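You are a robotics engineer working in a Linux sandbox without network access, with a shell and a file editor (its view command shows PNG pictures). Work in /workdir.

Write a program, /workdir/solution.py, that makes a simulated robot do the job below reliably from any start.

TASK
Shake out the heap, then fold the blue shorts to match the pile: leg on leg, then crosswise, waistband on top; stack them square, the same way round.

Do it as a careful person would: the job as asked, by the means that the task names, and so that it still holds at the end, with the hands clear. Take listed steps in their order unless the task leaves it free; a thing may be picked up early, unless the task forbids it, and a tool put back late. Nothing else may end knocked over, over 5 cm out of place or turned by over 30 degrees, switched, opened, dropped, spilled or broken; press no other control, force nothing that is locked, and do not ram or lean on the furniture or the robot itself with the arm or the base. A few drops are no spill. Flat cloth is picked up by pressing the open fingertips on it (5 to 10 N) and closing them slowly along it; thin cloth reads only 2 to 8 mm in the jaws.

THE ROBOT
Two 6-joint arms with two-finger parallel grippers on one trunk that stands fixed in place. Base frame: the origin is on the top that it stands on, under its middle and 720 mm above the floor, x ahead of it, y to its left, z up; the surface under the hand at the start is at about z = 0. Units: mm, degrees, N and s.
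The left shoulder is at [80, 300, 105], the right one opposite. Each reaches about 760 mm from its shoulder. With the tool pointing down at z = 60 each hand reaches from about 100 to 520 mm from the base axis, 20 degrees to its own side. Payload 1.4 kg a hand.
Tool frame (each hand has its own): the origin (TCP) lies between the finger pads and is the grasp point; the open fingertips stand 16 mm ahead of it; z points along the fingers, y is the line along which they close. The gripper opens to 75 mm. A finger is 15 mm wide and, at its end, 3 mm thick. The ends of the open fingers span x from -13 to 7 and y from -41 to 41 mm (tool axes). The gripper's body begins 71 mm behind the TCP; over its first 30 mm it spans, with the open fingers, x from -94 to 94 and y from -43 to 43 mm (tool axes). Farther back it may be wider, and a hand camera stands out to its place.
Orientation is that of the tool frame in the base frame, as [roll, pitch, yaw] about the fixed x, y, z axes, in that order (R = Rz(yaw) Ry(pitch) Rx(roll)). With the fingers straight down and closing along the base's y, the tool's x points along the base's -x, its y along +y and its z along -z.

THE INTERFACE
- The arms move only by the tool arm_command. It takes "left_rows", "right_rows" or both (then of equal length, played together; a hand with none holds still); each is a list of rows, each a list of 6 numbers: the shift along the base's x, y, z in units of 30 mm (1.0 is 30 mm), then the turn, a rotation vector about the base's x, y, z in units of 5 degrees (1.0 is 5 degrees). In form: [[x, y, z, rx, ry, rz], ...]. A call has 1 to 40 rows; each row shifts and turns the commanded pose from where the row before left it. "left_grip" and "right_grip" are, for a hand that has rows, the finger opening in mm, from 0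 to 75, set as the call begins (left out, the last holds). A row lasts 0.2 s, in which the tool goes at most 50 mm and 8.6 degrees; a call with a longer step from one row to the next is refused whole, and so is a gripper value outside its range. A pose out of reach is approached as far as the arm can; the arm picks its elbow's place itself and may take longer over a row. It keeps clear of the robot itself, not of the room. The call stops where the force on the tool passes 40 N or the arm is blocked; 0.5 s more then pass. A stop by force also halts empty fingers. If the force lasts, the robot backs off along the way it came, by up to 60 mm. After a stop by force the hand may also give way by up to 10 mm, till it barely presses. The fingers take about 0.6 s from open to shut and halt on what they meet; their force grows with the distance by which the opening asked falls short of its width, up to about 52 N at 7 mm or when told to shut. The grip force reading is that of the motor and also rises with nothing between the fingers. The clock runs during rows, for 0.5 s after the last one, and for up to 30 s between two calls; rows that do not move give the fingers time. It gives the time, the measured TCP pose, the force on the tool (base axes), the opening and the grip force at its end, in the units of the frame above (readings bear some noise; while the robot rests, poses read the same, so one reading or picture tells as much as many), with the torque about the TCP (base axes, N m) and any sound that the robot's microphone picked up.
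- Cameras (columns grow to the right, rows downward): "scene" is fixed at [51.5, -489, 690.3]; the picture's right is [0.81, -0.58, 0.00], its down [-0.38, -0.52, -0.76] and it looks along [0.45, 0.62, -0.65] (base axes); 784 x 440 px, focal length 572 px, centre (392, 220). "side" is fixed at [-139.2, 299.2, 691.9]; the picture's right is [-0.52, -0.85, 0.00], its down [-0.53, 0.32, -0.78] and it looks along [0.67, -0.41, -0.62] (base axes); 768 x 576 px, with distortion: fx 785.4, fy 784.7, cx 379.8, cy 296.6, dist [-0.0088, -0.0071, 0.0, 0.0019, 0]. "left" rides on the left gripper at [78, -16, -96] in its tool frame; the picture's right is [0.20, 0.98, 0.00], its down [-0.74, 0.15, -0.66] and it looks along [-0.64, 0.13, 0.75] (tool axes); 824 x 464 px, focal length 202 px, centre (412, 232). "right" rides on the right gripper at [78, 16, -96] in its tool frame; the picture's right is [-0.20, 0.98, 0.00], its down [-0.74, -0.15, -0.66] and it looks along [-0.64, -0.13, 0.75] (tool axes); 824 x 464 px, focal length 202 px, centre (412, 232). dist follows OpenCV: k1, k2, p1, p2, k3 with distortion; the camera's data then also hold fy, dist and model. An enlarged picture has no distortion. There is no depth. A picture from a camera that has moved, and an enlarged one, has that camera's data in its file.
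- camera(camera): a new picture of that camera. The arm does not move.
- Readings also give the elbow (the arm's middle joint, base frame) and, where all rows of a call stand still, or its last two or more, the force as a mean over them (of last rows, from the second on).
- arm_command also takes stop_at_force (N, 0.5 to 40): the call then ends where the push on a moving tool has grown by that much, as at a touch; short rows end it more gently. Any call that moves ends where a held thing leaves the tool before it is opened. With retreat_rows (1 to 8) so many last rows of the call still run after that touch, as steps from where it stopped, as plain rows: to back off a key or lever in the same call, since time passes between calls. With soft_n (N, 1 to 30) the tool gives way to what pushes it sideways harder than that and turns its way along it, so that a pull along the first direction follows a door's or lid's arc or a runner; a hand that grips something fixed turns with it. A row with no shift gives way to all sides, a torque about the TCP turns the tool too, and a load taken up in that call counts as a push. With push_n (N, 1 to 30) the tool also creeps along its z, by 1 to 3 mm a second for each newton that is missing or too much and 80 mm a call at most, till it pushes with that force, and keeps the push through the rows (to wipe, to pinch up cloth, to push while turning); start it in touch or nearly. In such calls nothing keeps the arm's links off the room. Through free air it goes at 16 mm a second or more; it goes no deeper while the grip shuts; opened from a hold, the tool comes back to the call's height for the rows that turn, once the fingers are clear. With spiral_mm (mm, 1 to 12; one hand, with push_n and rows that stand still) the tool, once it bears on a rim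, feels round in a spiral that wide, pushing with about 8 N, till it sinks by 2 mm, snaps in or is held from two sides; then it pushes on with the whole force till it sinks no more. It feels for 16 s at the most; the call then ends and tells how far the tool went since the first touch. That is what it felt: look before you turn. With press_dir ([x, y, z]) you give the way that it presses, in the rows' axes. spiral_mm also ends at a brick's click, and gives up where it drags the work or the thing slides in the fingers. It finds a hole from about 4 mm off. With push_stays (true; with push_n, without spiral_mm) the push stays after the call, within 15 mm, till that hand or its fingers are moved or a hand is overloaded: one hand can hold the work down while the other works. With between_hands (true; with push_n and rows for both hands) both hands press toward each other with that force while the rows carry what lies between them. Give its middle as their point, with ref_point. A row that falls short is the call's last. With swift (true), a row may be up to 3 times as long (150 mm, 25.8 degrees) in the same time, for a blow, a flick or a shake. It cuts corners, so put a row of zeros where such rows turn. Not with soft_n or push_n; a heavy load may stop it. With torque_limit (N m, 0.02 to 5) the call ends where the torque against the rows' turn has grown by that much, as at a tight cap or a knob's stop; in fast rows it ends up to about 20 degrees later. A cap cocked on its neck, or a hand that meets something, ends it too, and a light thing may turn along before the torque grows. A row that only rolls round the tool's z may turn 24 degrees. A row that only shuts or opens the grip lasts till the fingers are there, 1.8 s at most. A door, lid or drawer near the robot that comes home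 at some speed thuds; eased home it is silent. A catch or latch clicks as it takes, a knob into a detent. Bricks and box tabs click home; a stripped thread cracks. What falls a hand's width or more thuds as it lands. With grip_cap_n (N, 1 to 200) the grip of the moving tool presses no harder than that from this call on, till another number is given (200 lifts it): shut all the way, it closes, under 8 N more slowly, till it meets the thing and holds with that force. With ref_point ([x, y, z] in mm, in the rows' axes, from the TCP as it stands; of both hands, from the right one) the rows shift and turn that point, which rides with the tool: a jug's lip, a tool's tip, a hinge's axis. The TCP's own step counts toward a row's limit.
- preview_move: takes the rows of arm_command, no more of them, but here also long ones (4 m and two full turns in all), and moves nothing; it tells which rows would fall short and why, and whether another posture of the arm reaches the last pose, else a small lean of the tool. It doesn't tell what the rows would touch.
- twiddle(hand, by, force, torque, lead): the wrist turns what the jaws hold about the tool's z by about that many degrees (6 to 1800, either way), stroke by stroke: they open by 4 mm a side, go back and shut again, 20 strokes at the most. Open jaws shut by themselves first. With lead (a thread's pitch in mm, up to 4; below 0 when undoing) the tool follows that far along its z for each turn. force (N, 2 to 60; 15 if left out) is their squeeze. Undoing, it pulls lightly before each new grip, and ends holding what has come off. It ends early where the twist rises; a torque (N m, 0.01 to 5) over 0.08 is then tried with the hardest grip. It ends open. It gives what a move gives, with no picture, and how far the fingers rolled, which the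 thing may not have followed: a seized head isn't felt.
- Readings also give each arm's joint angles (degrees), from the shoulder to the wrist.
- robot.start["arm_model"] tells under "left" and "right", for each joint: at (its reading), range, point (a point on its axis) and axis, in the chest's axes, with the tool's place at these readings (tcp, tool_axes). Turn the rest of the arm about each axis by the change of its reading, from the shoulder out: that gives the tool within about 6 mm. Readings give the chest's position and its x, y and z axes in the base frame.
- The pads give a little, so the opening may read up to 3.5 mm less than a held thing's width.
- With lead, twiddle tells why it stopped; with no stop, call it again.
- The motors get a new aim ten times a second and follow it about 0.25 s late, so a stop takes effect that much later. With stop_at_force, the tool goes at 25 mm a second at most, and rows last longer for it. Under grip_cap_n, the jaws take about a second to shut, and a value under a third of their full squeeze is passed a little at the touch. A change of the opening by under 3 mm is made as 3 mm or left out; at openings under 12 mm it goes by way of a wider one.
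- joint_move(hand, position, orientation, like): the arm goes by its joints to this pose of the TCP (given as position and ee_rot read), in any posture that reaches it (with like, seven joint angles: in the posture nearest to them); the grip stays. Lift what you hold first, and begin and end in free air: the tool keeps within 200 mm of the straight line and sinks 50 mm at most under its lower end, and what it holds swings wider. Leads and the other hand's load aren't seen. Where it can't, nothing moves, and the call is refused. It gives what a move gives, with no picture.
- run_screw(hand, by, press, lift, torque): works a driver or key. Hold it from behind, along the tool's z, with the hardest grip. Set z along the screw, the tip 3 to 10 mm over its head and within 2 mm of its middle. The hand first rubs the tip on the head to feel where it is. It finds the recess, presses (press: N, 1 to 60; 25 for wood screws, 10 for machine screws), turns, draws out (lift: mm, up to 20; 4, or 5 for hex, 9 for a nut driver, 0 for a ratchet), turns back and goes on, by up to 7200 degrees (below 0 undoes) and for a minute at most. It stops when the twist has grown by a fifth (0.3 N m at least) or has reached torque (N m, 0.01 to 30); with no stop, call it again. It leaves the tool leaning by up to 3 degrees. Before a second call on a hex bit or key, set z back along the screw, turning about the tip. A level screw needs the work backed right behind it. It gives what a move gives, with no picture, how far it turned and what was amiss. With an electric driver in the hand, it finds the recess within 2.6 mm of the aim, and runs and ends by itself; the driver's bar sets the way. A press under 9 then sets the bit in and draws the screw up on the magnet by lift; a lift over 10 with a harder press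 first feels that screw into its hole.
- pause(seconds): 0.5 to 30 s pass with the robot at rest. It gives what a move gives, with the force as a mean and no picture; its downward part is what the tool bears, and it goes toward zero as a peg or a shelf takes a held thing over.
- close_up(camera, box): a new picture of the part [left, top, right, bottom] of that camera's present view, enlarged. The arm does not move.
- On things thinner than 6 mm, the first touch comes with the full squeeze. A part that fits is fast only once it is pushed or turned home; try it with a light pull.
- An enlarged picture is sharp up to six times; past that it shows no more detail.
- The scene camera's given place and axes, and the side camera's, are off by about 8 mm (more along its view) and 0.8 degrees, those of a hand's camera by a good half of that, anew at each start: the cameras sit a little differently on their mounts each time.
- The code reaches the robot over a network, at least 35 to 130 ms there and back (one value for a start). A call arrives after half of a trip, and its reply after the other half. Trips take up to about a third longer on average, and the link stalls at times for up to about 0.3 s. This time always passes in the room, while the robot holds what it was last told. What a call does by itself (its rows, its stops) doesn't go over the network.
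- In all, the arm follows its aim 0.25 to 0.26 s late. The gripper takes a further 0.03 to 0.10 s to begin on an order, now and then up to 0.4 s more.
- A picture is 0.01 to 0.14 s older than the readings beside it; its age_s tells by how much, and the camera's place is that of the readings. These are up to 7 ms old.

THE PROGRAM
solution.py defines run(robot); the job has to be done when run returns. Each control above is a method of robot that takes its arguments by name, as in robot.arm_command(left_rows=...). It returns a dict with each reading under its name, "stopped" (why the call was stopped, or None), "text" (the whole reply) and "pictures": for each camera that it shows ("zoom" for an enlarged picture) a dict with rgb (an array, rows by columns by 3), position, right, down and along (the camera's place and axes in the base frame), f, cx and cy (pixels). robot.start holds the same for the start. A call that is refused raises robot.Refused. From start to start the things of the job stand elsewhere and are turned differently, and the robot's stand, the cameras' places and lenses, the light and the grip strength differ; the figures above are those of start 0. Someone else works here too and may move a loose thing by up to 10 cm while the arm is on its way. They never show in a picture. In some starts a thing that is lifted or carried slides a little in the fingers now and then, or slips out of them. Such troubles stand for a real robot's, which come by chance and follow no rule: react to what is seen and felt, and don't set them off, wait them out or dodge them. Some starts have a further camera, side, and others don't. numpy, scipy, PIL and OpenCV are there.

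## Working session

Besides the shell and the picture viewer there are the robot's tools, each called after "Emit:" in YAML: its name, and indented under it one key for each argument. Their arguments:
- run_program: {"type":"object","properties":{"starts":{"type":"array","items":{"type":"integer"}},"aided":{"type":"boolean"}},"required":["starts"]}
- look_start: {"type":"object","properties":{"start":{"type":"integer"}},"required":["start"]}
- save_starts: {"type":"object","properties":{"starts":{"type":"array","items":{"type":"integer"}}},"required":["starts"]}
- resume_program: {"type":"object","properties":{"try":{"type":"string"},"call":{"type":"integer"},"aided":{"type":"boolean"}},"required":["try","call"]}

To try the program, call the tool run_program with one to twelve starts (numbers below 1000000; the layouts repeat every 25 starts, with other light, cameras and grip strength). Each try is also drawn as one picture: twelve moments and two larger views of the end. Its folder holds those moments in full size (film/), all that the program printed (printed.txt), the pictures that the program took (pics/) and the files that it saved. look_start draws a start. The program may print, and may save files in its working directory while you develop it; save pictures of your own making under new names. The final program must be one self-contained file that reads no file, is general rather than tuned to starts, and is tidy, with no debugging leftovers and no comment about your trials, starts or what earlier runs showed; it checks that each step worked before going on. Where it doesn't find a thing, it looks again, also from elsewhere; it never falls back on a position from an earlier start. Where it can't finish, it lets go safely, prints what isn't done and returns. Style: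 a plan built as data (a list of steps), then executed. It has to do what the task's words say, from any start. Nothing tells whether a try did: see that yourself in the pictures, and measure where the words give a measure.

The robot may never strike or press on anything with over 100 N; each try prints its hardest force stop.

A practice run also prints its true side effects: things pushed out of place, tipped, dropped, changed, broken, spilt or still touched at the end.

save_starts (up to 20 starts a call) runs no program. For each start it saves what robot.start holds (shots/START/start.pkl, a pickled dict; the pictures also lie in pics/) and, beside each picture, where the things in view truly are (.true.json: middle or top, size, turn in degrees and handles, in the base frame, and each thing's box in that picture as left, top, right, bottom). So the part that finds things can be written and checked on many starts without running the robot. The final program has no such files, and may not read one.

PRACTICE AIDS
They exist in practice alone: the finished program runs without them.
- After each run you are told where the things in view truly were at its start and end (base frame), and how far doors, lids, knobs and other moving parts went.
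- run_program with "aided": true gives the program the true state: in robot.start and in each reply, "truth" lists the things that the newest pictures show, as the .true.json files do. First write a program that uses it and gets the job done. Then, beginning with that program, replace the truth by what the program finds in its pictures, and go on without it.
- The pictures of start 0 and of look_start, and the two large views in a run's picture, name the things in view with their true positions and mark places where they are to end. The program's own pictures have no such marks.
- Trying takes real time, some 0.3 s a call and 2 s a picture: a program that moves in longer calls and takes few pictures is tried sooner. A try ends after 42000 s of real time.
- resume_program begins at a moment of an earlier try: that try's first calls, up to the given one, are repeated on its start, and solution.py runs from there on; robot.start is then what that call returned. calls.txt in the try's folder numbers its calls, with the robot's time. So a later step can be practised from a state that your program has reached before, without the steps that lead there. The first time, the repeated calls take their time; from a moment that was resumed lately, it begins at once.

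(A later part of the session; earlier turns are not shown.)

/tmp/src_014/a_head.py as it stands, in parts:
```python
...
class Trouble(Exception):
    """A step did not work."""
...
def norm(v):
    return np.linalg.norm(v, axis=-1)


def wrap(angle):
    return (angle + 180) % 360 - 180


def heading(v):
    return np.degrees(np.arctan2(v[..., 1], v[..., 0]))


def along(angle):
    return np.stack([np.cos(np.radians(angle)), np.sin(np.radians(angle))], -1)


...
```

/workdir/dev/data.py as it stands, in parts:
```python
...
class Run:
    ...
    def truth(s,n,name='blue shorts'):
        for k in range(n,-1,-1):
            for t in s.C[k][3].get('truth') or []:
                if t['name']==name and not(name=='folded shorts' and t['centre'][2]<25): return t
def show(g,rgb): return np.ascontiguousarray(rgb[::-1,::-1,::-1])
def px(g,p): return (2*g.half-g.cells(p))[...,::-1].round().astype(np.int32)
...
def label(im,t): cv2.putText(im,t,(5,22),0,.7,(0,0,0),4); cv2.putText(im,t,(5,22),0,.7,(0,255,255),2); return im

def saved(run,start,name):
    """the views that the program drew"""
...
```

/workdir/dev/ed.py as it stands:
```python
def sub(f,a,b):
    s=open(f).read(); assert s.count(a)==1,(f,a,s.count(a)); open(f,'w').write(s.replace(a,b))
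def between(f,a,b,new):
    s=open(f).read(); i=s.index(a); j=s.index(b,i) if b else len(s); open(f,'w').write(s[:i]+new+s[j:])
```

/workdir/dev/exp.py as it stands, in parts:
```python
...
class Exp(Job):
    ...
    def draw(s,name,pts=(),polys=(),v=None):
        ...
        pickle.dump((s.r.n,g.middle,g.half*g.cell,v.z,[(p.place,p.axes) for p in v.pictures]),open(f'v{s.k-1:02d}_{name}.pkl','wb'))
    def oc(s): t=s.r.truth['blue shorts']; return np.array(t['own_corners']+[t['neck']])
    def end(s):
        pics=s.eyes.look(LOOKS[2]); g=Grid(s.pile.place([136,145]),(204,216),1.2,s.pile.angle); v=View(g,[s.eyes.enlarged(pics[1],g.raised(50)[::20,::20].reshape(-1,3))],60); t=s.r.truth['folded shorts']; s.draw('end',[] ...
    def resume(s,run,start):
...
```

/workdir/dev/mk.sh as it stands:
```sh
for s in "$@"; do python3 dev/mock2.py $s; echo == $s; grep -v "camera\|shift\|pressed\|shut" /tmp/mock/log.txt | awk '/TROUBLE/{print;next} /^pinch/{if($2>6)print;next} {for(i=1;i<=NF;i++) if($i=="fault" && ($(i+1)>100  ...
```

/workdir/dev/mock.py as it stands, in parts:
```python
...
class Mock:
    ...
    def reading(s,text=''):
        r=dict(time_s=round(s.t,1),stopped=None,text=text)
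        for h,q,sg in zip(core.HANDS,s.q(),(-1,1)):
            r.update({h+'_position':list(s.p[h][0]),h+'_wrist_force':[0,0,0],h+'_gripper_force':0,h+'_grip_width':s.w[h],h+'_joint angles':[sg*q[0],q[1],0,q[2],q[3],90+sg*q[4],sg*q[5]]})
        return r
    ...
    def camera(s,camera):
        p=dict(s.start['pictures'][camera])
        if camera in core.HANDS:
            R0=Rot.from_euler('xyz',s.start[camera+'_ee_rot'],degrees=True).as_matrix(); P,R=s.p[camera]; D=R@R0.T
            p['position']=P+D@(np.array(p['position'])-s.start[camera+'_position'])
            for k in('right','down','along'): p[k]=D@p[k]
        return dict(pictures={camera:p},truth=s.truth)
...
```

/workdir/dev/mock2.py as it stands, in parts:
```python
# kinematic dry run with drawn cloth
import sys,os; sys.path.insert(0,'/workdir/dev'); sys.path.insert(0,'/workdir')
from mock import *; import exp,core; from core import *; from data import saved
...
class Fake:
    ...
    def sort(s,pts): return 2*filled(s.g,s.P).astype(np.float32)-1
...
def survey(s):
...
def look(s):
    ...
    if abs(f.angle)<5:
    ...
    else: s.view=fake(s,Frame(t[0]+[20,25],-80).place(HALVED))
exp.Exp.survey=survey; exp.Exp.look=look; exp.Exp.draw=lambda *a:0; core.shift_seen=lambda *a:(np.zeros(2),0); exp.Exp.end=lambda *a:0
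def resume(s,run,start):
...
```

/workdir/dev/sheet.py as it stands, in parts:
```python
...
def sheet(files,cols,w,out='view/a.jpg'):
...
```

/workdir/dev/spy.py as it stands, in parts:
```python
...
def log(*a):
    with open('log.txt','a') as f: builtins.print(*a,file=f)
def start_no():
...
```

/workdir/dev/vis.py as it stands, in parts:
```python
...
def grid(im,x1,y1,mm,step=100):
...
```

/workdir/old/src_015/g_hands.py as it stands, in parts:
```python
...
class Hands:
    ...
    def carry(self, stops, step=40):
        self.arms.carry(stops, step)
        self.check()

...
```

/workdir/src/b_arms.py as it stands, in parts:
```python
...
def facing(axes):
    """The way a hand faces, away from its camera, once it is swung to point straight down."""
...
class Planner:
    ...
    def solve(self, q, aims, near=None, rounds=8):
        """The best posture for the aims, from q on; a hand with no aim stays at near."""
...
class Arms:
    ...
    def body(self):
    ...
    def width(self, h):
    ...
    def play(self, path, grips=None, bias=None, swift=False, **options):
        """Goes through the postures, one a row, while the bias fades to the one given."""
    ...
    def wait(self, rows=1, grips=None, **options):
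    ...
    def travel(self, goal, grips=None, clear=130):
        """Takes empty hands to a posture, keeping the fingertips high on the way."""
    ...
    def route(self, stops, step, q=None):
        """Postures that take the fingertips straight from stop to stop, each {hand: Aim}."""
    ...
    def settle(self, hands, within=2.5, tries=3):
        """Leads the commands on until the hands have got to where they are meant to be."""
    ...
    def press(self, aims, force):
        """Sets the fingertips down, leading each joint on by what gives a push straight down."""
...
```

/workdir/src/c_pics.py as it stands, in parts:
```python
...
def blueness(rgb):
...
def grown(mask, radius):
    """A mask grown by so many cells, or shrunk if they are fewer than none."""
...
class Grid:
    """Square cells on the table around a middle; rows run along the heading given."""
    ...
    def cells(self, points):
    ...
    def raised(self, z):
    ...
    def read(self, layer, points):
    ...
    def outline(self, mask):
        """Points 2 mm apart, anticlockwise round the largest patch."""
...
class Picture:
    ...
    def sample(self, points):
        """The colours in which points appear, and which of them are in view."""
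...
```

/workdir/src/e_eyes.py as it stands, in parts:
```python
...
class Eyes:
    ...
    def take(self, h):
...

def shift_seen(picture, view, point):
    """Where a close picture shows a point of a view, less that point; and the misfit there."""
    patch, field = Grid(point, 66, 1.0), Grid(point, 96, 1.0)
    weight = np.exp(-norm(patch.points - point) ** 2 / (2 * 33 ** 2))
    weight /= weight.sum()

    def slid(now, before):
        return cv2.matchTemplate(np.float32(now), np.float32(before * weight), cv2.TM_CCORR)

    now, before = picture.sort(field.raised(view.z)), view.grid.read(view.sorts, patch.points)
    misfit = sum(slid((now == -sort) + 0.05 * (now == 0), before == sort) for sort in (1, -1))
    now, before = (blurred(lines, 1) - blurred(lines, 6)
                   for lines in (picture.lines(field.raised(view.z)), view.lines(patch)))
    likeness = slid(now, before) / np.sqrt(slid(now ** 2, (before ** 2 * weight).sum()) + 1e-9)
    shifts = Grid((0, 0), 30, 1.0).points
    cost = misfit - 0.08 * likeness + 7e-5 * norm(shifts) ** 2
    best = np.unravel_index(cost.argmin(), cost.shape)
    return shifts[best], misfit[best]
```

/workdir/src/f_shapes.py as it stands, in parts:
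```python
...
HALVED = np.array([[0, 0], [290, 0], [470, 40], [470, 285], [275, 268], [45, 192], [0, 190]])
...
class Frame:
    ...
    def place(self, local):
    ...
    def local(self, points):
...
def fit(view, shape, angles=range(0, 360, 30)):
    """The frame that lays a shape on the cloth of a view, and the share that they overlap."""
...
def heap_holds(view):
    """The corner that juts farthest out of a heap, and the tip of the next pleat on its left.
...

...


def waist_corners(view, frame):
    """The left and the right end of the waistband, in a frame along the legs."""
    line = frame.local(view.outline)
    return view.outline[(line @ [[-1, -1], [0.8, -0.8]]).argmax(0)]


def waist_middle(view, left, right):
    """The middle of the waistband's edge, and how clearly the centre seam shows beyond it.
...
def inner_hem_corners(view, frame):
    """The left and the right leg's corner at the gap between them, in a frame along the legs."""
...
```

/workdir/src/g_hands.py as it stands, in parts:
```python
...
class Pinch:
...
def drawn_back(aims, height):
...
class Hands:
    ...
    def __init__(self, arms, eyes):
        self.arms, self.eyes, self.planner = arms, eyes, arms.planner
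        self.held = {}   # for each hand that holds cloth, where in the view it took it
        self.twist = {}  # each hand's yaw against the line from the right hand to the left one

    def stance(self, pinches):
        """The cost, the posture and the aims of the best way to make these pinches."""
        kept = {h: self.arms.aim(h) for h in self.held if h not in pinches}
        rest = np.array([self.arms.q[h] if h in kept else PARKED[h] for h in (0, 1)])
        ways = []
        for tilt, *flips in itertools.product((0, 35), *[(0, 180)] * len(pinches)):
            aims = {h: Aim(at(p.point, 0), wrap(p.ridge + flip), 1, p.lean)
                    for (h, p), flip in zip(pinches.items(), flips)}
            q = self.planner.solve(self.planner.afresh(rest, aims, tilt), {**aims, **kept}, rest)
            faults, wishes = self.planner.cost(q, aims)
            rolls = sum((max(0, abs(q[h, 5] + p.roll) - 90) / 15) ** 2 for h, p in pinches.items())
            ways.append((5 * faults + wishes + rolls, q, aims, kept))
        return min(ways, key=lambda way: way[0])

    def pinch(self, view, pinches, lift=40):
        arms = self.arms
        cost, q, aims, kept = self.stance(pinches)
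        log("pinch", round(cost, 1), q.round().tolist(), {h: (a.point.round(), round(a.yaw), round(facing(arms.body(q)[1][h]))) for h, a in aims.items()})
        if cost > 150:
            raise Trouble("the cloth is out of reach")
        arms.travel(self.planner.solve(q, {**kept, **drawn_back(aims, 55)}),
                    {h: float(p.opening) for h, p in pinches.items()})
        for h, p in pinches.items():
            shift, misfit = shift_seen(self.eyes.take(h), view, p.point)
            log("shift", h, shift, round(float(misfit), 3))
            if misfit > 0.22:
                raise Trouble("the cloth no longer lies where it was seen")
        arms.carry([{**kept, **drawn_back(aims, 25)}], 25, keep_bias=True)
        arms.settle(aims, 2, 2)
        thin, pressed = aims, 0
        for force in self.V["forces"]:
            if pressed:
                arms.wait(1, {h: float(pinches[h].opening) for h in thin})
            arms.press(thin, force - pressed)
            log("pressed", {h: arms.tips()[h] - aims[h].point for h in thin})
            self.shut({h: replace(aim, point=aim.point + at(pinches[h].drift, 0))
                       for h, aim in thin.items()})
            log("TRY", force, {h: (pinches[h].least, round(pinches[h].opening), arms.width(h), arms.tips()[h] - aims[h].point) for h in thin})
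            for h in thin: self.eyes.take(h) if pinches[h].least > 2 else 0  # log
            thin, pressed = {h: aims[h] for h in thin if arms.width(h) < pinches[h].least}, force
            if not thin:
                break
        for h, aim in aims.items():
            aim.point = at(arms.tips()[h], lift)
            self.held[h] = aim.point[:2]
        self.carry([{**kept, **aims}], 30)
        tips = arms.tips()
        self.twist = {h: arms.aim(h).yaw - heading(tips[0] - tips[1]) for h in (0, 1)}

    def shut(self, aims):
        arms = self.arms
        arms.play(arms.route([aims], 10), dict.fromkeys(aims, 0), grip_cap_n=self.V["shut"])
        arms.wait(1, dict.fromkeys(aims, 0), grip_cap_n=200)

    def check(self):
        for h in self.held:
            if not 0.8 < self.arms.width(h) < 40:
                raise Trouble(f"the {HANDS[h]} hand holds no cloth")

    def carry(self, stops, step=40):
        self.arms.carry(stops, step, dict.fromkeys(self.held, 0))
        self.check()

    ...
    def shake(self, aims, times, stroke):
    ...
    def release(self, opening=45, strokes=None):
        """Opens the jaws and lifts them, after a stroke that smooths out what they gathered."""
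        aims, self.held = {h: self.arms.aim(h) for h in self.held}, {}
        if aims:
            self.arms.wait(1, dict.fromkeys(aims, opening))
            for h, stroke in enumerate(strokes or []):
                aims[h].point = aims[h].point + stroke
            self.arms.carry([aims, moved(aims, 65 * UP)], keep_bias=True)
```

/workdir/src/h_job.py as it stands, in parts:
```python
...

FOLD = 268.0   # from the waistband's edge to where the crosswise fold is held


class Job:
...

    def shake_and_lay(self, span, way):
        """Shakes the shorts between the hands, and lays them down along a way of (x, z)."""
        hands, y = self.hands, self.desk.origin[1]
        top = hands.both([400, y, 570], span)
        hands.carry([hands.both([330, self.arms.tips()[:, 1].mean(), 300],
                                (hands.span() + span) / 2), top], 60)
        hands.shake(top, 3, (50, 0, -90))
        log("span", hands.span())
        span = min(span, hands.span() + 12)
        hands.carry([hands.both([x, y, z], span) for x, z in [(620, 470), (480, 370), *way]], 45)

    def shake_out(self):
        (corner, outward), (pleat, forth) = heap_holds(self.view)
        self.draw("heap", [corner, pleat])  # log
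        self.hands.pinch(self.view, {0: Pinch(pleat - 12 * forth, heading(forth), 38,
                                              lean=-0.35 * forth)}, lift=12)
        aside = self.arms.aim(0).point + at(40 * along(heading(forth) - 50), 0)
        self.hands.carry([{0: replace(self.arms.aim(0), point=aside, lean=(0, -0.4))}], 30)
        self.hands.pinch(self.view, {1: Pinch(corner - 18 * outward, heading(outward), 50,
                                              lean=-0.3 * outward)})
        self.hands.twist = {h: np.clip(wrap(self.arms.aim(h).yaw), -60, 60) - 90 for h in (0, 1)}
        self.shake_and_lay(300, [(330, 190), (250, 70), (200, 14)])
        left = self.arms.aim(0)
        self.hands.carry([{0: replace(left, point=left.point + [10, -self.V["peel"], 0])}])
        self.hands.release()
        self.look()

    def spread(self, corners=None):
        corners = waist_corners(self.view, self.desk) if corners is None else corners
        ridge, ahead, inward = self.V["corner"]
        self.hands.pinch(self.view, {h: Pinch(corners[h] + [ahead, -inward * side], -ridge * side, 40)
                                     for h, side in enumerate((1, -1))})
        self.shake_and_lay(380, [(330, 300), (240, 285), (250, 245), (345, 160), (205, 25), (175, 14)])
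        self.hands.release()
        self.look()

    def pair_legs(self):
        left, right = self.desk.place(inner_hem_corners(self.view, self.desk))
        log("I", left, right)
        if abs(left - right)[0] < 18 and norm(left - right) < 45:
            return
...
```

View /workdir/view/a.jpg

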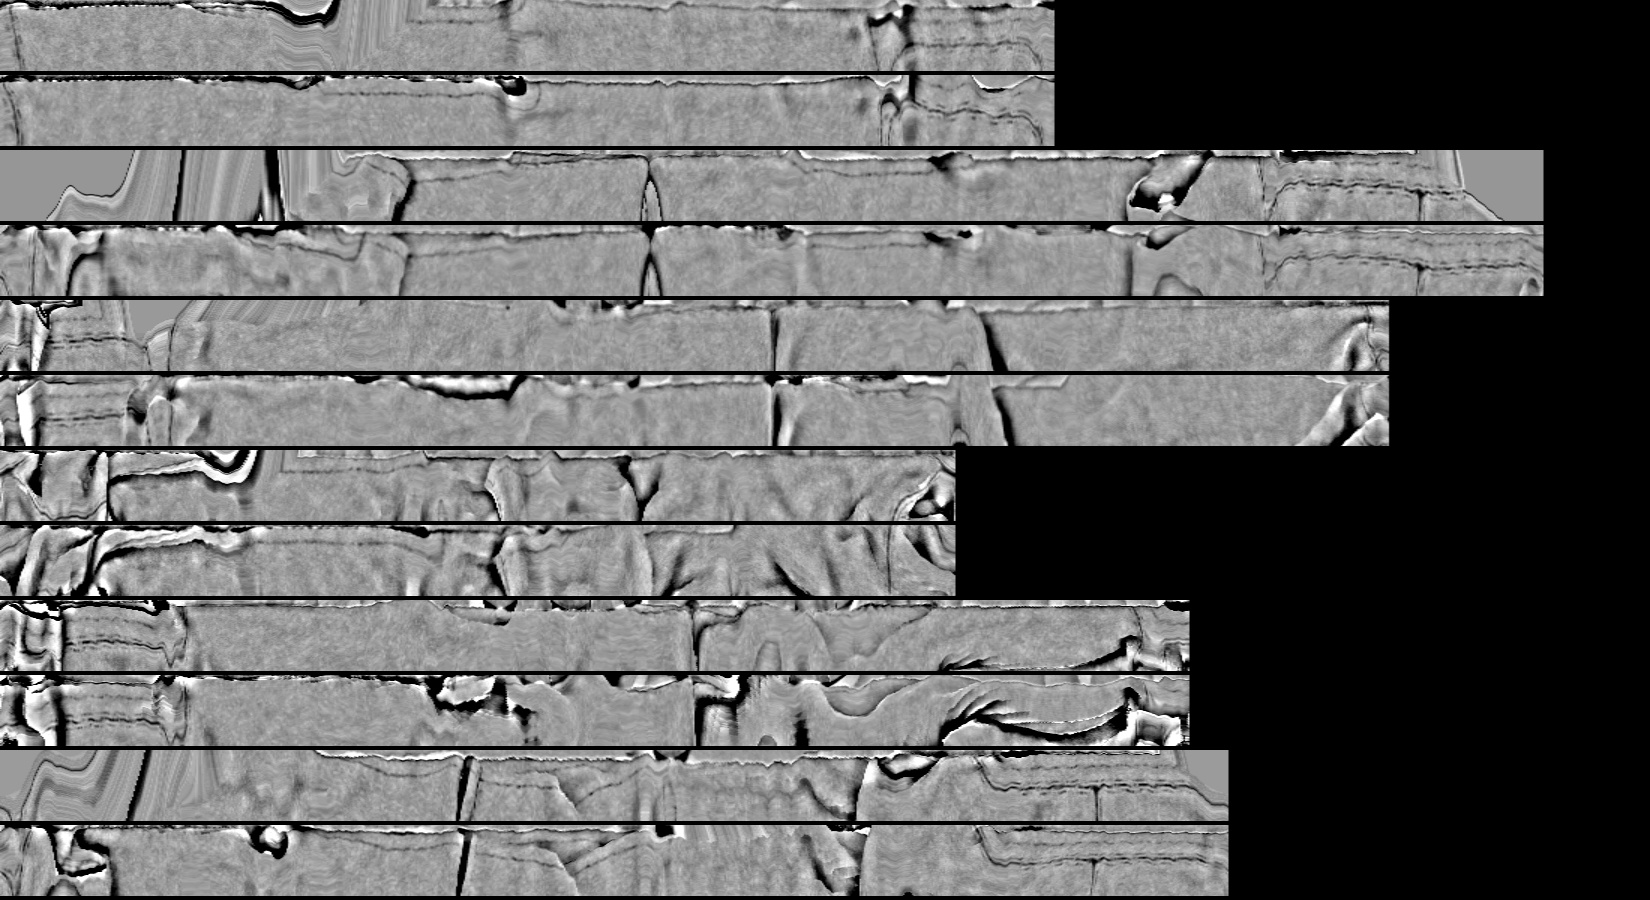

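```bash
cd /workdir && python3 - <<'E'
import sys; sys.path.insert(0,'dev')
from ed import *
sub('src/f_shapes.py',"def waist_corners(view, frame):",'''def waistband(view):
    """For each point of the outline, how clearly the waistband's two seams run along inside it."""
    line = view.outline
    tangents = heading(np.roll(line, -8, 0) - np.roll(line, 8, 0))[::3, None] + [-12, -6, 0, 6, 12]
    depth, aside = np.mgrid[2:62, -16:17:2][..., None]
    patches = (line[::3, None, None, None] + depth * along(tangents + 90)[:, :, None, None]
               + aside * along(tangents)[:, :, None, None])
    points = np.insert(patches, 2, 10, axis=-1).reshape(len(tangents), -1, 3)
    clearness = 0
    for picture in view.pictures:
        rgb, seen = picture.sample(points)
        shade = np.log(rgb[..., 1:].sum(-1) + 10).reshape(patches.shape[:-1]).mean(-1)
        blue = (seen * (blueness(rgb) - picture.wood_blue) > 0.3).reshape(patches.shape[:-1]).all(-1)
        outer, inner = shade[..., :-6], shade[..., 6:]
        seam = (np.minimum(outer, inner) - shade[..., 3:-3] - 0.3 * abs(outer - inner)) * blue[..., :-6]
        second = np.max([seam[..., k:k - 22] for k in range(7)], 0)
        clearness = np.maximum(clearness, np.minimum(seam[..., 22:], 2 * second).max((1, 2)))
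    smooth = np.median([np.roll(clearness, k) for k in range(-2, 3)], 0)
    return np.repeat(smooth, 3)[:len(line)]


def waist_corners(view, frame):''')
E
cat > dev/wb.py <<'E'
import sys; sys.path.insert(0,'dev')
from data import *; from sheet import *
ims=[]
for a in sys.argv[1:]:
  run,ss,name=a.split(':')
  for s in ss.split(','):
   for v in saved(run,int(s),name):
    g=v.grid; A=[p.sample(g.raised(3)) for p in v.pictures]; im=show(g,np.where(A[0][1][...,None],A[0][0],A[1][0])); c=waistband(v)
    for p,k in zip(v.outline[::3],c[::3]):
        if k>.015: cv2.circle(im,tuple(int(x) for x in px(g,p)),2,(0,0,255) if k>.04 else (0,255,255) if k>.025 else (0,255,0),-1)
    for i,p in enumerate(v.R.truth(v.n)['own_corners']): cv2.putText(im,str(i),tuple(int(c) for c in px(g,p)+[-3,4]),0,.4,(255,255,255),1)
    ims.append(label(cv2.resize(im,(361,341)),s))
sheet(ims,6,300)
E
time python3 dev/wb.py 015:125,129,130,131,132,134,135,136,140,142,145,148:spread0 015:125,132,136,140,142,145,148,131:spread1 015:130,131,135,140:half
```

```text
real	0m18.706s
user	0m13.897s
sys	0m2.082s
```

View /workdir/view/a.jpg

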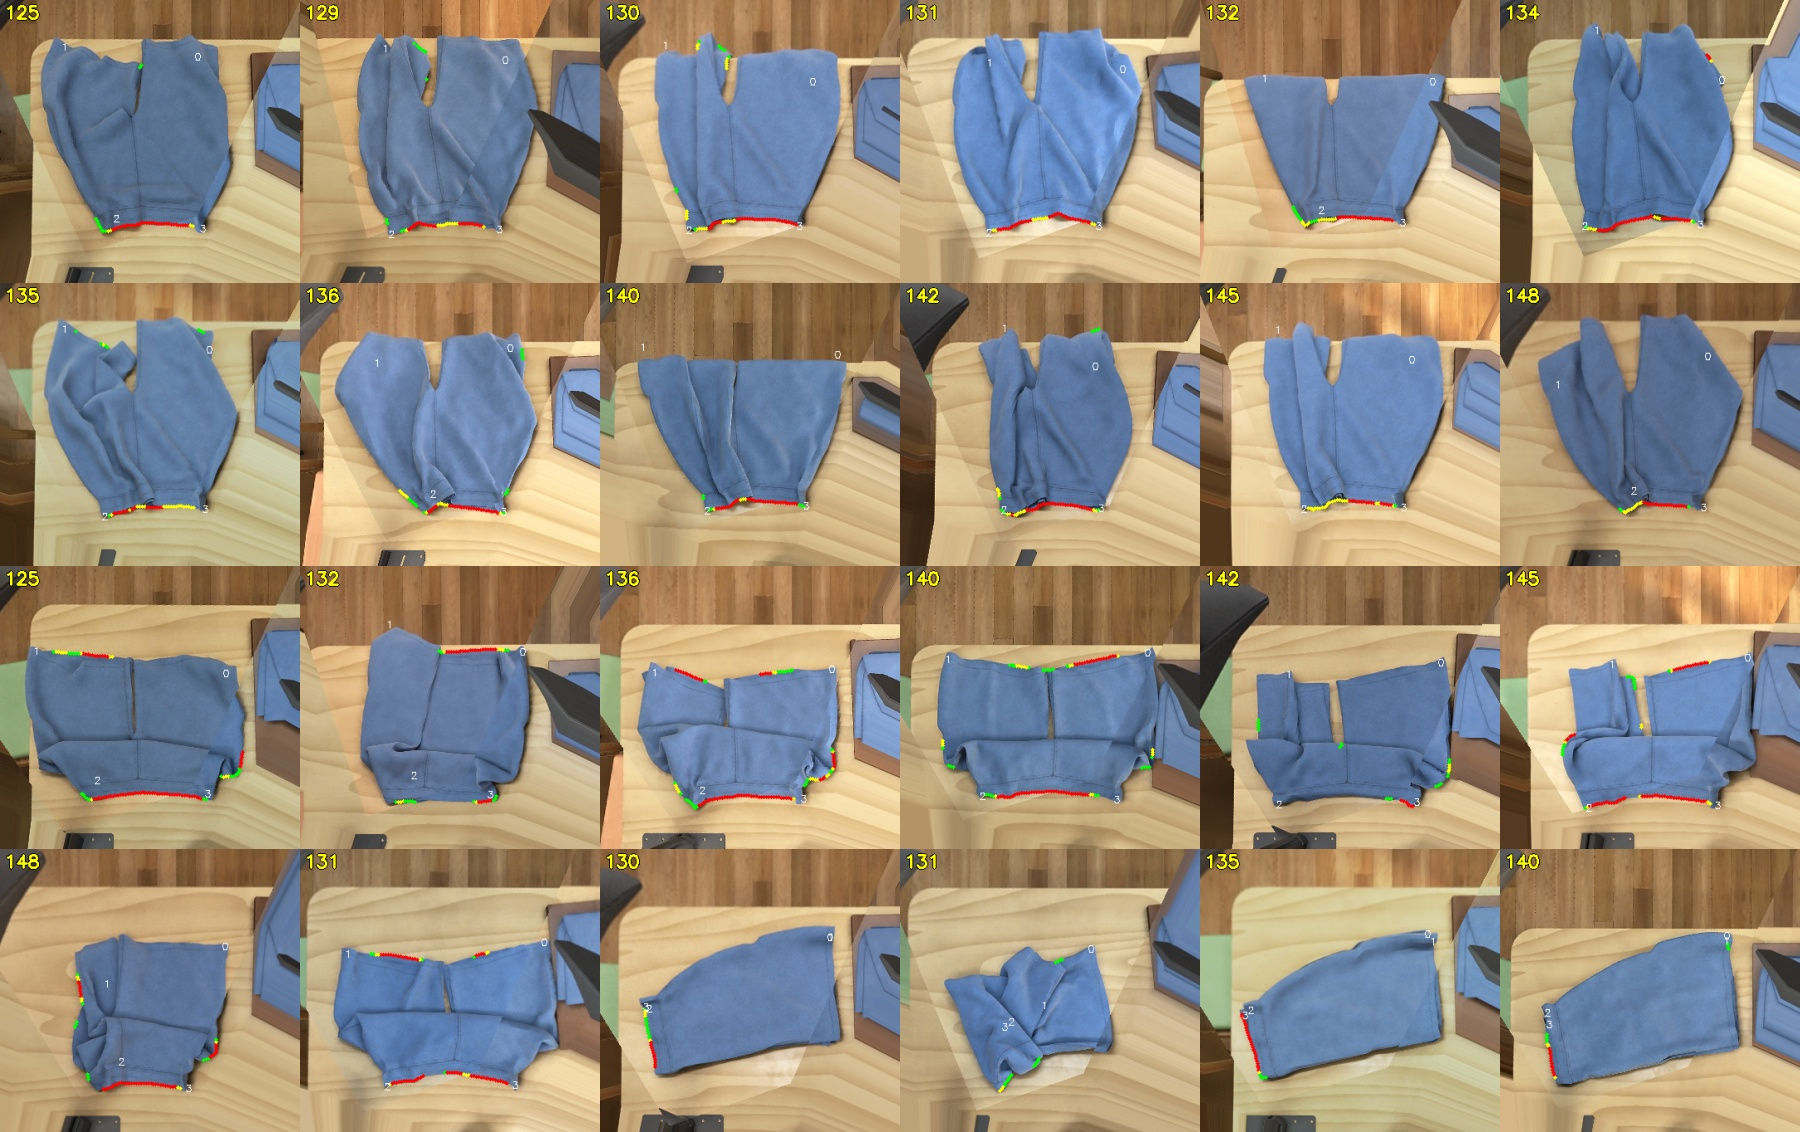

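```bash
cd /workdir && python3 - <<'E'
import sys; sys.path.insert(0,'dev')
from ed import *
f='src/f_shapes.py'
sub(f,"np.mgrid[2:62, -16:17:2]","np.mgrid[-22:66, -16:17:2]")
between(f,"        seam = (np.minimum(outer","    smooth =","""        seam = np.minimum(outer, inner) - shade[..., 3:-3] - 0.3 * abs(outer - inner)
        faint = np.max([seam[..., k:k - 30] for k in range(8, 16)], 0)
        both = np.minimum(np.minimum(seam[..., 30:], 2 * faint), 3 * seam[..., 30:] - 2.5 * faint)
        clearness = np.maximum(clearness, (both * blue[..., :-36]).max((1, 2)))
""")
E
python3 dev/wb.py 015:125,132,136,140,142,145,148,131:spread1 015:130,131,135,140:half
```

```text
(no output)
```

View /workdir/view/a.jpg

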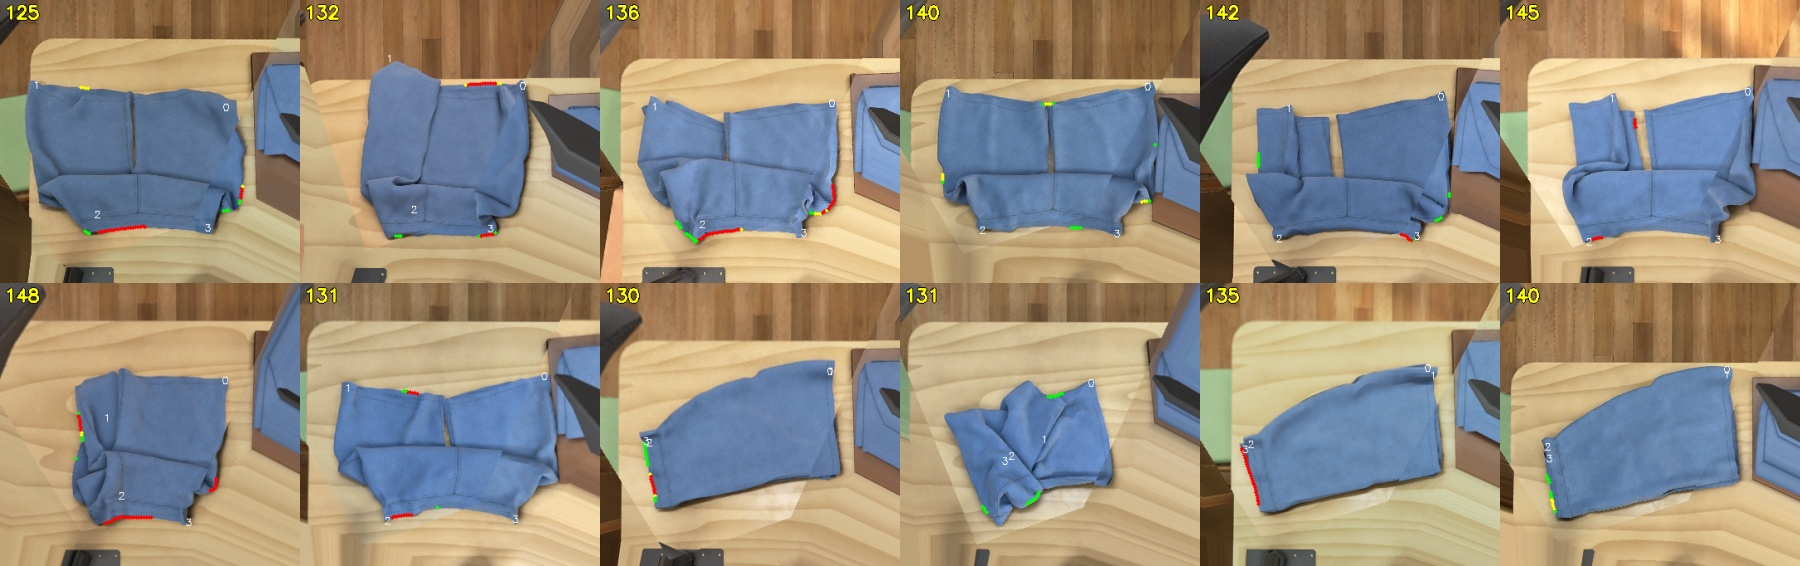

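```bash
cd /workdir && python3 - <<'E'
import sys; sys.path.insert(0,'dev')
from data import *; from sheet import *
for s in (132,140,142,145,131):
    v=saved('015',s,'spread1')[0]; oc=np.array(v.R.truth(v.n)['own_corners'])[:,:2]; line=v.outline
    for name,P in(('waist',oc[2]*.7+oc[3]*.3),('hem',oc[0]*.75+oc[1]*.25)):
      i=norm(line-P).argmin(); t=heading(line[(i+8)%len(line)]-line[i-8]); d,a=np.mgrid[-22:66,-16:17:2][...,None]; out=[]
      for p in v.pictures:
        rgb,ok=p.sample(np.insert(line[i]+d*along(t+90)+a*along(t),2,10,-1)); sh=np.log(rgb[...,1:].sum(-1)+10.).mean(1); bl=(ok*(blueness(rgb)-p.wood_blue)).mean(1)>.3; e=bl.argmax()
        o,n=sh[:-6],sh[6:]; r=np.minimum(o,n)-sh[3:-3]-.3*abs(o-n)
        out.append((int(e-22),[(int(k+3-e),int(r[k]*1000)) for k in range(1,len(r)-1) if r[k]>max(r[k-1],r[k+1],.006) and k+3>e]))
      print(s,name,*out)
E
```

```text
132 waist (18, [(4, 33), (10, 85), (16, 14)]) (2, [(20, 51), (27, 95), (33, 9)])
132 hem (3, [(15, 15), (21, 11), (38, 82), (55, 12)]) (2, [(15, 45), (21, 23), (38, 78), (56, 6)])
140 waist (-2, [(9, 53), (25, 31), (32, 121), (38, 41), (47, 6)]) (0, [(6, 25), (18, 21), (25, 101), (31, 30)])
140 hem (5, [(27, 102)]) (3, [(1, 14), (12, 24), (28, 66), (47, 8), (55, 7)])
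142 waist (-2, [(2, 73), (21, 8), (28, 82)]) (0, [(1, 149), (24, 89)])
142 hem (4, [(2, 74), (19, 78), (47, 6)]) (3, [(2, 80), (19, 88), (27, 11), (35, 7)])
145 waist (3, [(4, 32), (18, 29), (24, 112), (30, 41)]) (0, [(1, 49), (23, 93), (50, 8), (58, 9)])
145 hem (3, [(23, 62), (32, 7)]) (2, [(24, 69), (42, 6)])
131 waist (-1, [(10, 25), (30, 6)]) (-1, [(11, 18), (30, 8)])
131 hem (4, [(2, 9), (20, 47), (39, 10)]) (2, [(2, 43), (21, 22)])
```

```bash
cd /workdir && python3 - <<'E'
import sys; sys.path.insert(0,'dev')
from ed import *
f='src/f_shapes.py'
sub(f,"np.mgrid[-22:66, -16:17:2]","np.mgrid[2:62, -16:17:2]")
between(f,"        seam = np.minimum(outer","    smooth =","""        seam = np.minimum(outer, inner) - shade[..., 3:-3] - 0.3 * abs(outer - inner)
        faint = np.max([(seam * blue[..., :-6])[..., k:k - 22] for k in range(8)], 0)
        clearness = np.maximum(clearness, np.minimum(seam[..., 22:], 2 * faint).max((1, 2)))
""")
sub(f,"def waist_corners(view, frame):",'''def waistband_ends(view, near):
    """Both ends of the waistband as far as it shows, best near a point; and the way it runs there.

    Seen from outside the cloth, the first is its left end, and it runs to the right.
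    """
    line = view.outline
    found = np.flatnonzero(waistband(view) > 0.025)
    if len(found) < 15:
        raise Trouble("the waistband does not show")
    gaps = np.diff(found, append=found[0] + len(line))
    found = np.unwrap(np.roll(found, -1 - gaps.argmax()), period=len(line)).astype(int)
    found = found[0] + (found - found[0]) % len(line)
    stretches = np.split(found, 1 + np.flatnonzero(np.diff(found) > 30))
    best = max(stretches, key=lambda s: 4 * len(s) - norm(line[s % len(line)] - near).min())
    ends = []
    for last, way in ((best[0], -1), (best[-1], 1)):
        beyond = line[(last + way * np.arange(-20, 22)) % len(line)]
        outward = heading(beyond[18] - beyond[0])
        tip = beyond[15:][(beyond[15:] @ along(outward - 50 * way)).argmax()]
        ends.append((tip, outward + 90 * (1 - way)))
    return ends


def waist_corners(view, frame):''')

between('src/e_eyes.py',"def shift_seen",None,'''def changed(picture, view, point):
    """The share of a view's cloth or wood around a point that a close picture shows otherwise."""
    patch = Grid(point, 70, 2.0)
    now, before = picture.sort(patch.raised(view.z)), view.grid.read(view.sorts, patch.points)
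    sure = [(sort, grown(before == sort, -7) & (now != 0)) for sort in (1, -1)]
    return max((now[cells] == -sort).sum() / (cells.sum() + 300) for sort, cells in sure)


''')
f='src/g_hands.py'
between(f,"    def pinch(","    def check(",'''    def pinch(self, view, pinches, lift=40):
        arms = self.arms
        cost, q, aims, kept = self.stance(pinches, view.z - 3)
        log("pinch", round(cost, 1), q.round().tolist(), {h: (a.point.round(), round(a.yaw), round(facing(arms.body(q)[1][h]))) for h, a in aims.items()})
        if cost > 150:
            raise Trouble("the cloth is out of reach")
        arms.travel(self.planner.solve(q, {**kept, **drawn_back(aims, 55)}),
                    {h: float(p.opening) for h, p in pinches.items()})
        for h, p in pinches.items():
            change = changed(self.eyes.take(h), view, p.point)
            log("shift", h, round(float(change), 2))
            if change > 0.9:
                raise Trouble("the cloth no longer lies where it was seen")
        arms.carry([{**kept, **drawn_back(aims, 25)}], 25, keep_bias=True)
        arms.settle(aims, 2, 2)
        thin = aims
        for force in (7, 4, 4):
            arms.press(thin, force)
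            self.shut({h: pinches[h] for h in thin}, aims)
            log("TRY", force, {h: (pinches[h].least, round(pinches[h].opening), arms.width(h), arms.tips()[h] - aims[h].point) for h in thin})
            thin = {h: aims[h] for h in thin if arms.width(h) < pinches[h].least}
            if not thin:
                break
            arms.wait(1, {h: float(pinches[h].opening) for h in thin})
        self.held.update({h: arms.tips()[h, :2] for h in aims})
        if thin:
            self.release()
            raise Trouble("the jaws did not catch all of the cloth")
        lifted = {h: replace(aims[h], point=at(self.held[h], view.z + lift)) for h in aims}
        self.twist = {h: arms.aim(h).yaw - heading(np.subtract(*arms.tips())) for h in (0, 1)}
        self.carry([{**kept, **lifted}], 30)

    def shut(self, pinches, aims):
        """Shuts the jaws slowly along the cloth, then squeezes it."""
        arms, grips = self.arms, dict.fromkeys(pinches, 0)
        goal = {h: replace(aims[h], point=aims[h].point + at(p.drift, 0))
                for h, p in pinches.items() if np.any(p.drift)}
        arms.play(arms.route([goal], 5) if goal else [arms.q], grips, grip_cap_n=25)
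        arms.wait(1, grips, grip_cap_n=200)

''')
sub(f,"def stance(self, pinches):","def stance(self, pinches, z):")
sub(f,"Aim(at(p.point, 0), wrap","Aim(at(p.point, z), wrap")
sub(f,"self.arms.carry(stops, step, dict.fromkeys(self.held, 0))","self.arms.carry(stops, step)")
sub(f,'''        if aims:
            self.arms.wait(1, dict''','''        if aims:
            self.last = np.mean([aim.point[:2] for aim in aims.values()], 0)
            self.arms.wait(1, dict''')
sub(f,"        self.twist = {}  #","        self.last = None  # where the cloth was last let go\n        self.twist = {}  #")

f='src/h_job.py'
sub(f,"FOLD = 268.0   # from the waistband's edge to where the crosswise fold is held\n",'''FOLD = (274.0, 232.0)  # from the waistband's edge to the crosswise fold: outside, and at the crotch
# Ways, as (x, z), to lay hanging shorts down: stretched out, or with a pleat to keep the hems near.
STRETCHED = [(330, 190), (250, 70), (200, 14)]
PLEATED = [(360, 335), (275, 320), (285, 280), (380, 195), (205, 25), (175, 14)]
''')
between(f,"    def shake_and_lay(",None,'''    def shake_and_lay(self, span, way):
        """Shakes the shorts and lays them down along a way; gives their span between the hands."""
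        hands, y = self.hands, self.desk.origin[1]
        hands.carry([hands.both([330, self.arms.tips()[:, 1].mean(), 300],
                                (hands.span() + span) / 2), hands.both([400, y, 570], span)], 60)
        while hands.span() > span - 25 and span < 560:
            span += 40
            hands.carry([hands.both([400, y, 570], span)])
        hands.shake(hands.both([400, y, 570], span), 3, (50, 0, -90))
        taut = hands.span()
        log("span", round(span), round(taut))
        hands.carry([hands.both([x, y, z], taut + 12) for x, z in [(620, 470), (480, 380), *way]], 45)
        return taut

    def lay_down(self):
        """Lays down what a hand still holds, with the held place toward the robot."""
        hands, tips = self.hands, self.arms.tips()
        hands.held = {h: place for h, place in hands.held.items() if self.arms.width(h) > 0.8}
        if hands.held:
            y = self.desk.origin[1] + sum(120 * (2 * h - 1) for h in hands.held)
            span = hands.span() if len(hands.held) == 2 else 300
            hands.twist = {0: -130, 1: -50}
            top = hands.both([380, y, 620], span)
            hands.carry([hands.both(at(tips.mean(0), max(300, tips[0, 2])), span), top], 50)
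            hands.shake(top, 2, (50, 0, -90))
            way = [(600, 500), (480, 400), *PLEATED[:-2], (230, 50), (195, 14)]
            hands.carry([hands.both([x, y, z], span) for x, z in way], 45)
        hands.release()

    def shake_out(self):
        hands = self.hands
        (corner, outward), (pleat, forth) = heap_holds(self.view)
        self.draw("heap", [corner, pleat])  # log
        hands.pinch(self.view, {0: Pinch(pleat - 12 * forth, heading(forth), 38,
                                         lean=-0.35 * forth)}, lift=9)
        aside = self.arms.aim(0).point + at(40 * along(heading(forth) - 50), 0)
        hands.carry([{0: replace(self.arms.aim(0), point=aside, lean=(0, -0.4))}], 30)
        hands.pinch(self.view, {1: Pinch(corner - 18 * outward, heading(outward), 50,
                                         lean=-0.3 * outward)})
        # The pleat is held double: turned like this, its loose end points away from the shorts.
        hands.twist = {0: self.V["face"] - 90, 1: np.clip(wrap(self.arms.aim(1).yaw), -60, 60) - 90}
        self.shake_and_lay(290, STRETCHED)
        left = self.arms.aim(0)
        hands.carry([{0: replace(left, point=left.point + [0, -self.V["peel"], 0])}])
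        hands.release()
        self.look()

    def spread(self, ends):
        pinches = {}
        for h, (tip, way) in enumerate(ends):
            pinches[h] = Pinch(Frame(tip, way).place([8 - 16 * h, 10]), way, 40)
        self.hands.pinch(self.view, pinches)
        taut = self.shake_and_lay(self.hands.span() + 70, PLEATED)
        self.hands.release()
        self.look()
        return taut

    def fold_lengthwise(self):
        hands = self.hands
        middle, clearness = waist_middle(self.view, *waist_corners(self.view, self.desk))
        left, right = self.desk.place(inner_hem_corners(self.view, self.desk))
        self.draw("MI", [middle, left, right])  # log
        hands.pinch(self.view, {
            0: Pinch(middle + [55, 0], 0, 60, 120, least=3.5),
            1: Pinch((left + right) / 2 - [24, 0], heading(left - right + [0, 60]) - 90, 75, 70,
                     least=3.5)})
        self.eyes.take(1)  # log
        tips, y, span = self.arms.tips(), self.desk.origin[1] + 25, 400
        top = hands.both([390, y, 390], span)
        hands.carry([hands.both([370, tips[:, 1].mean(), 200], hands.span() + 50,
                                heading(tips[0] - tips[1]) % 360 - 25),
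                     hands.both([380, y, 330], span - 35, 120), top], 50)
        hands.shake(top, 2, (30, 0, -60))
        log("span", round(hands.span()))
        span = min(span, hands.span() + 12)
        for c in (0, 1): self.eyes.take(c)  # log
        lane = Frame(self.desk.place([np.clip(self.far - 320, 215, 250), -25]), 12)
        hands.carry([hands.both(at(lane.place([x, 0]), z), span, 102, (0.8, 0.1))
                     for x, z in [(390, 300), (390, 150), (90, 100), (0, 14)]], 45)
        hands.release(25, [(-35, -7, 8)] * 2)
        self.look()

    def fold_onto_pile(self):
        hands, pile = self.hands, self.pile
        shorts, overlap = fit(self.view, HALVED, [-78])
        cloth = shorts.local(self.view.points)
        fold = np.add(FOLD, self.V["skew"])
        outer, inner = (cloth[abs(cloth[:, 0] - x) < 10, 1] for x in fold)
        ends = shorts.place(np.c_[fold, [outer.max() - 28, inner.min() + 38]])
        log("halved", round(shorts.angle), round(overlap, 2), cloth.min(0), cloth.max(0))
        self.draw(f"half{overlap * 100:.0f}", ends, [shorts.place(HALVED)])  # log
        if overlap < 0.82:
            raise Trouble("the legs do not lie on each other")
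        # The fingers on the waistband's side stand still, so that its layers stay together.
        hands.pinch(self.view, {h: Pinch(ends[h], shorts.angle + 80, 75, roll, least=3.0,
                                         drift=-40 * along(shorts.angle - 10))
                                for h, roll in enumerate((-106, -144))})
        grips = shorts.local(np.array([hands.held[0], hands.held[1]]))
        log("grips", grips.round().tolist())
        (length, side), span = grips.mean(0) + [0, -3], norm(grips[0] - grips[1])
        angle = heading(grips[0] - grips[1]) + 3

        def over_pile(ahead, z):
            return hands.both(at(pile.place([ahead, side]), z), span, pile.angle + angle)

        first = next(s for s in range(-15, 200, 5)
                     if norm(pile.place([s - 15, grips[1, 1]]) - BASES[1, :2]) > 178)
        hands.carry([hands.both(at(ends.mean(0), 340), span, shorts.angle + angle + 10),
                     hands.both(at(self.desk.place([300, -240]), length + 115), span, pile.angle + 70),
                     over_pile(first + 10, length + 95)], 45)
        hands.carry([over_pile(first, length + 50), over_pile(length - 45, 105),
                     over_pile(length, 66)], 30)
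        self.arms.settle((0, 1), 3, 2)
        log("placed", pile.local(self.arms.tips()).round().tolist(), self.arms.tips()[:, 2].round())
        hands.release(30, [at(reach * along(pile.angle), 22) for reach in (self.V["brush"], 25)])


''')
sub('dev/mock2.py',"core.shift_seen=lambda *a:(np.zeros(2),0)","core.changed=lambda *a:0; exp.waistband_ends=lambda v,n:[(p,-90) for p in waist_corners(v,Frame(np.zeros(2),0))]")
sub('dev/mock2.py',"exp.Exp.end=lambda *a:0","exp.Exp.end=lambda s:s.view")
sub('dev/exp.py',"; s.r.camera(camera='scene')","; log('end',np.c_[s.pile.local(s.oc()),s.oc()[:,2]].round().astype(int).tolist(),'quad',s.pile.local(np.array(s.r.truth['blue shorts']['corners'])).round().astype(int).tolist(),s.r.truth['blue shorts']['top_z']); return v")
E
cat > solution.py <<'E'
import sys; sys.path.insert(0,'/workdir/dev')
from exp import *
STARTS=[150,151,153,154,157,161,162,164,166,168,171,173]
def run(robot):
    k=STARTS.index(start_no()); j=Exp(robot)
    j.V=dict(face=[-45,-70][k%2],peel=[40,80][k//2%2],skew=[(0,0),(0,0),(-6,10)][k%3],brush=[0,15][k//6]); log('VARIANT',j.V)
    def attempt(f,*a):
        try: return f(*a) or 1
        except Trouble as t: log('TROUBLE',t); print(t); j.lay_down(); j.look(); j.draw('after'); return 0
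    def regain(name):
        for n in range(3):
            if j.arms.reading['time_s']>290: return
            try: ends=waistband_ends(j.view,j.hands.last)
            except Trouble as t: log('TROUBLE',t); j.draw(name); return
            j.draw(name,[e[0] for e in ends])
            if attempt(j.spread,ends)>295: return True
    j.survey(); attempt(j.shake_out)
    ends=waist_corners(j.view,j.desk); j.draw('first',ends)
    if not(attempt(j.spread,[(p,-90) for p in ends])>295 or regain('again')): return
    if not(attempt(j.fold_lengthwise) and attempt(j.fold_onto_pile)): regain('again'); j.draw('again'); return
    v=j.end(); v.z=46
    if attempt(j.hands.pinch,v,{0:Pinch(j.oc()[2:4,:2].mean(0)+[16,-8],-45,45)}):
        attempt(j.lay_down); j.look(); regain('re'); j.draw('re')
E
sh dev/mk.sh 150
```

```text
== 150
pinch 11.9 [[-29.0, 45.0, 67.0, 55.0, -7.0, -27.0], [70.0, 28.0, 98.0, 38.0, 34.0, 63.0]] {0: (array([479.,  72.,   0.]), 0, -1), 1: (array([271.,  77.,   0.]), 0, 2)}
```

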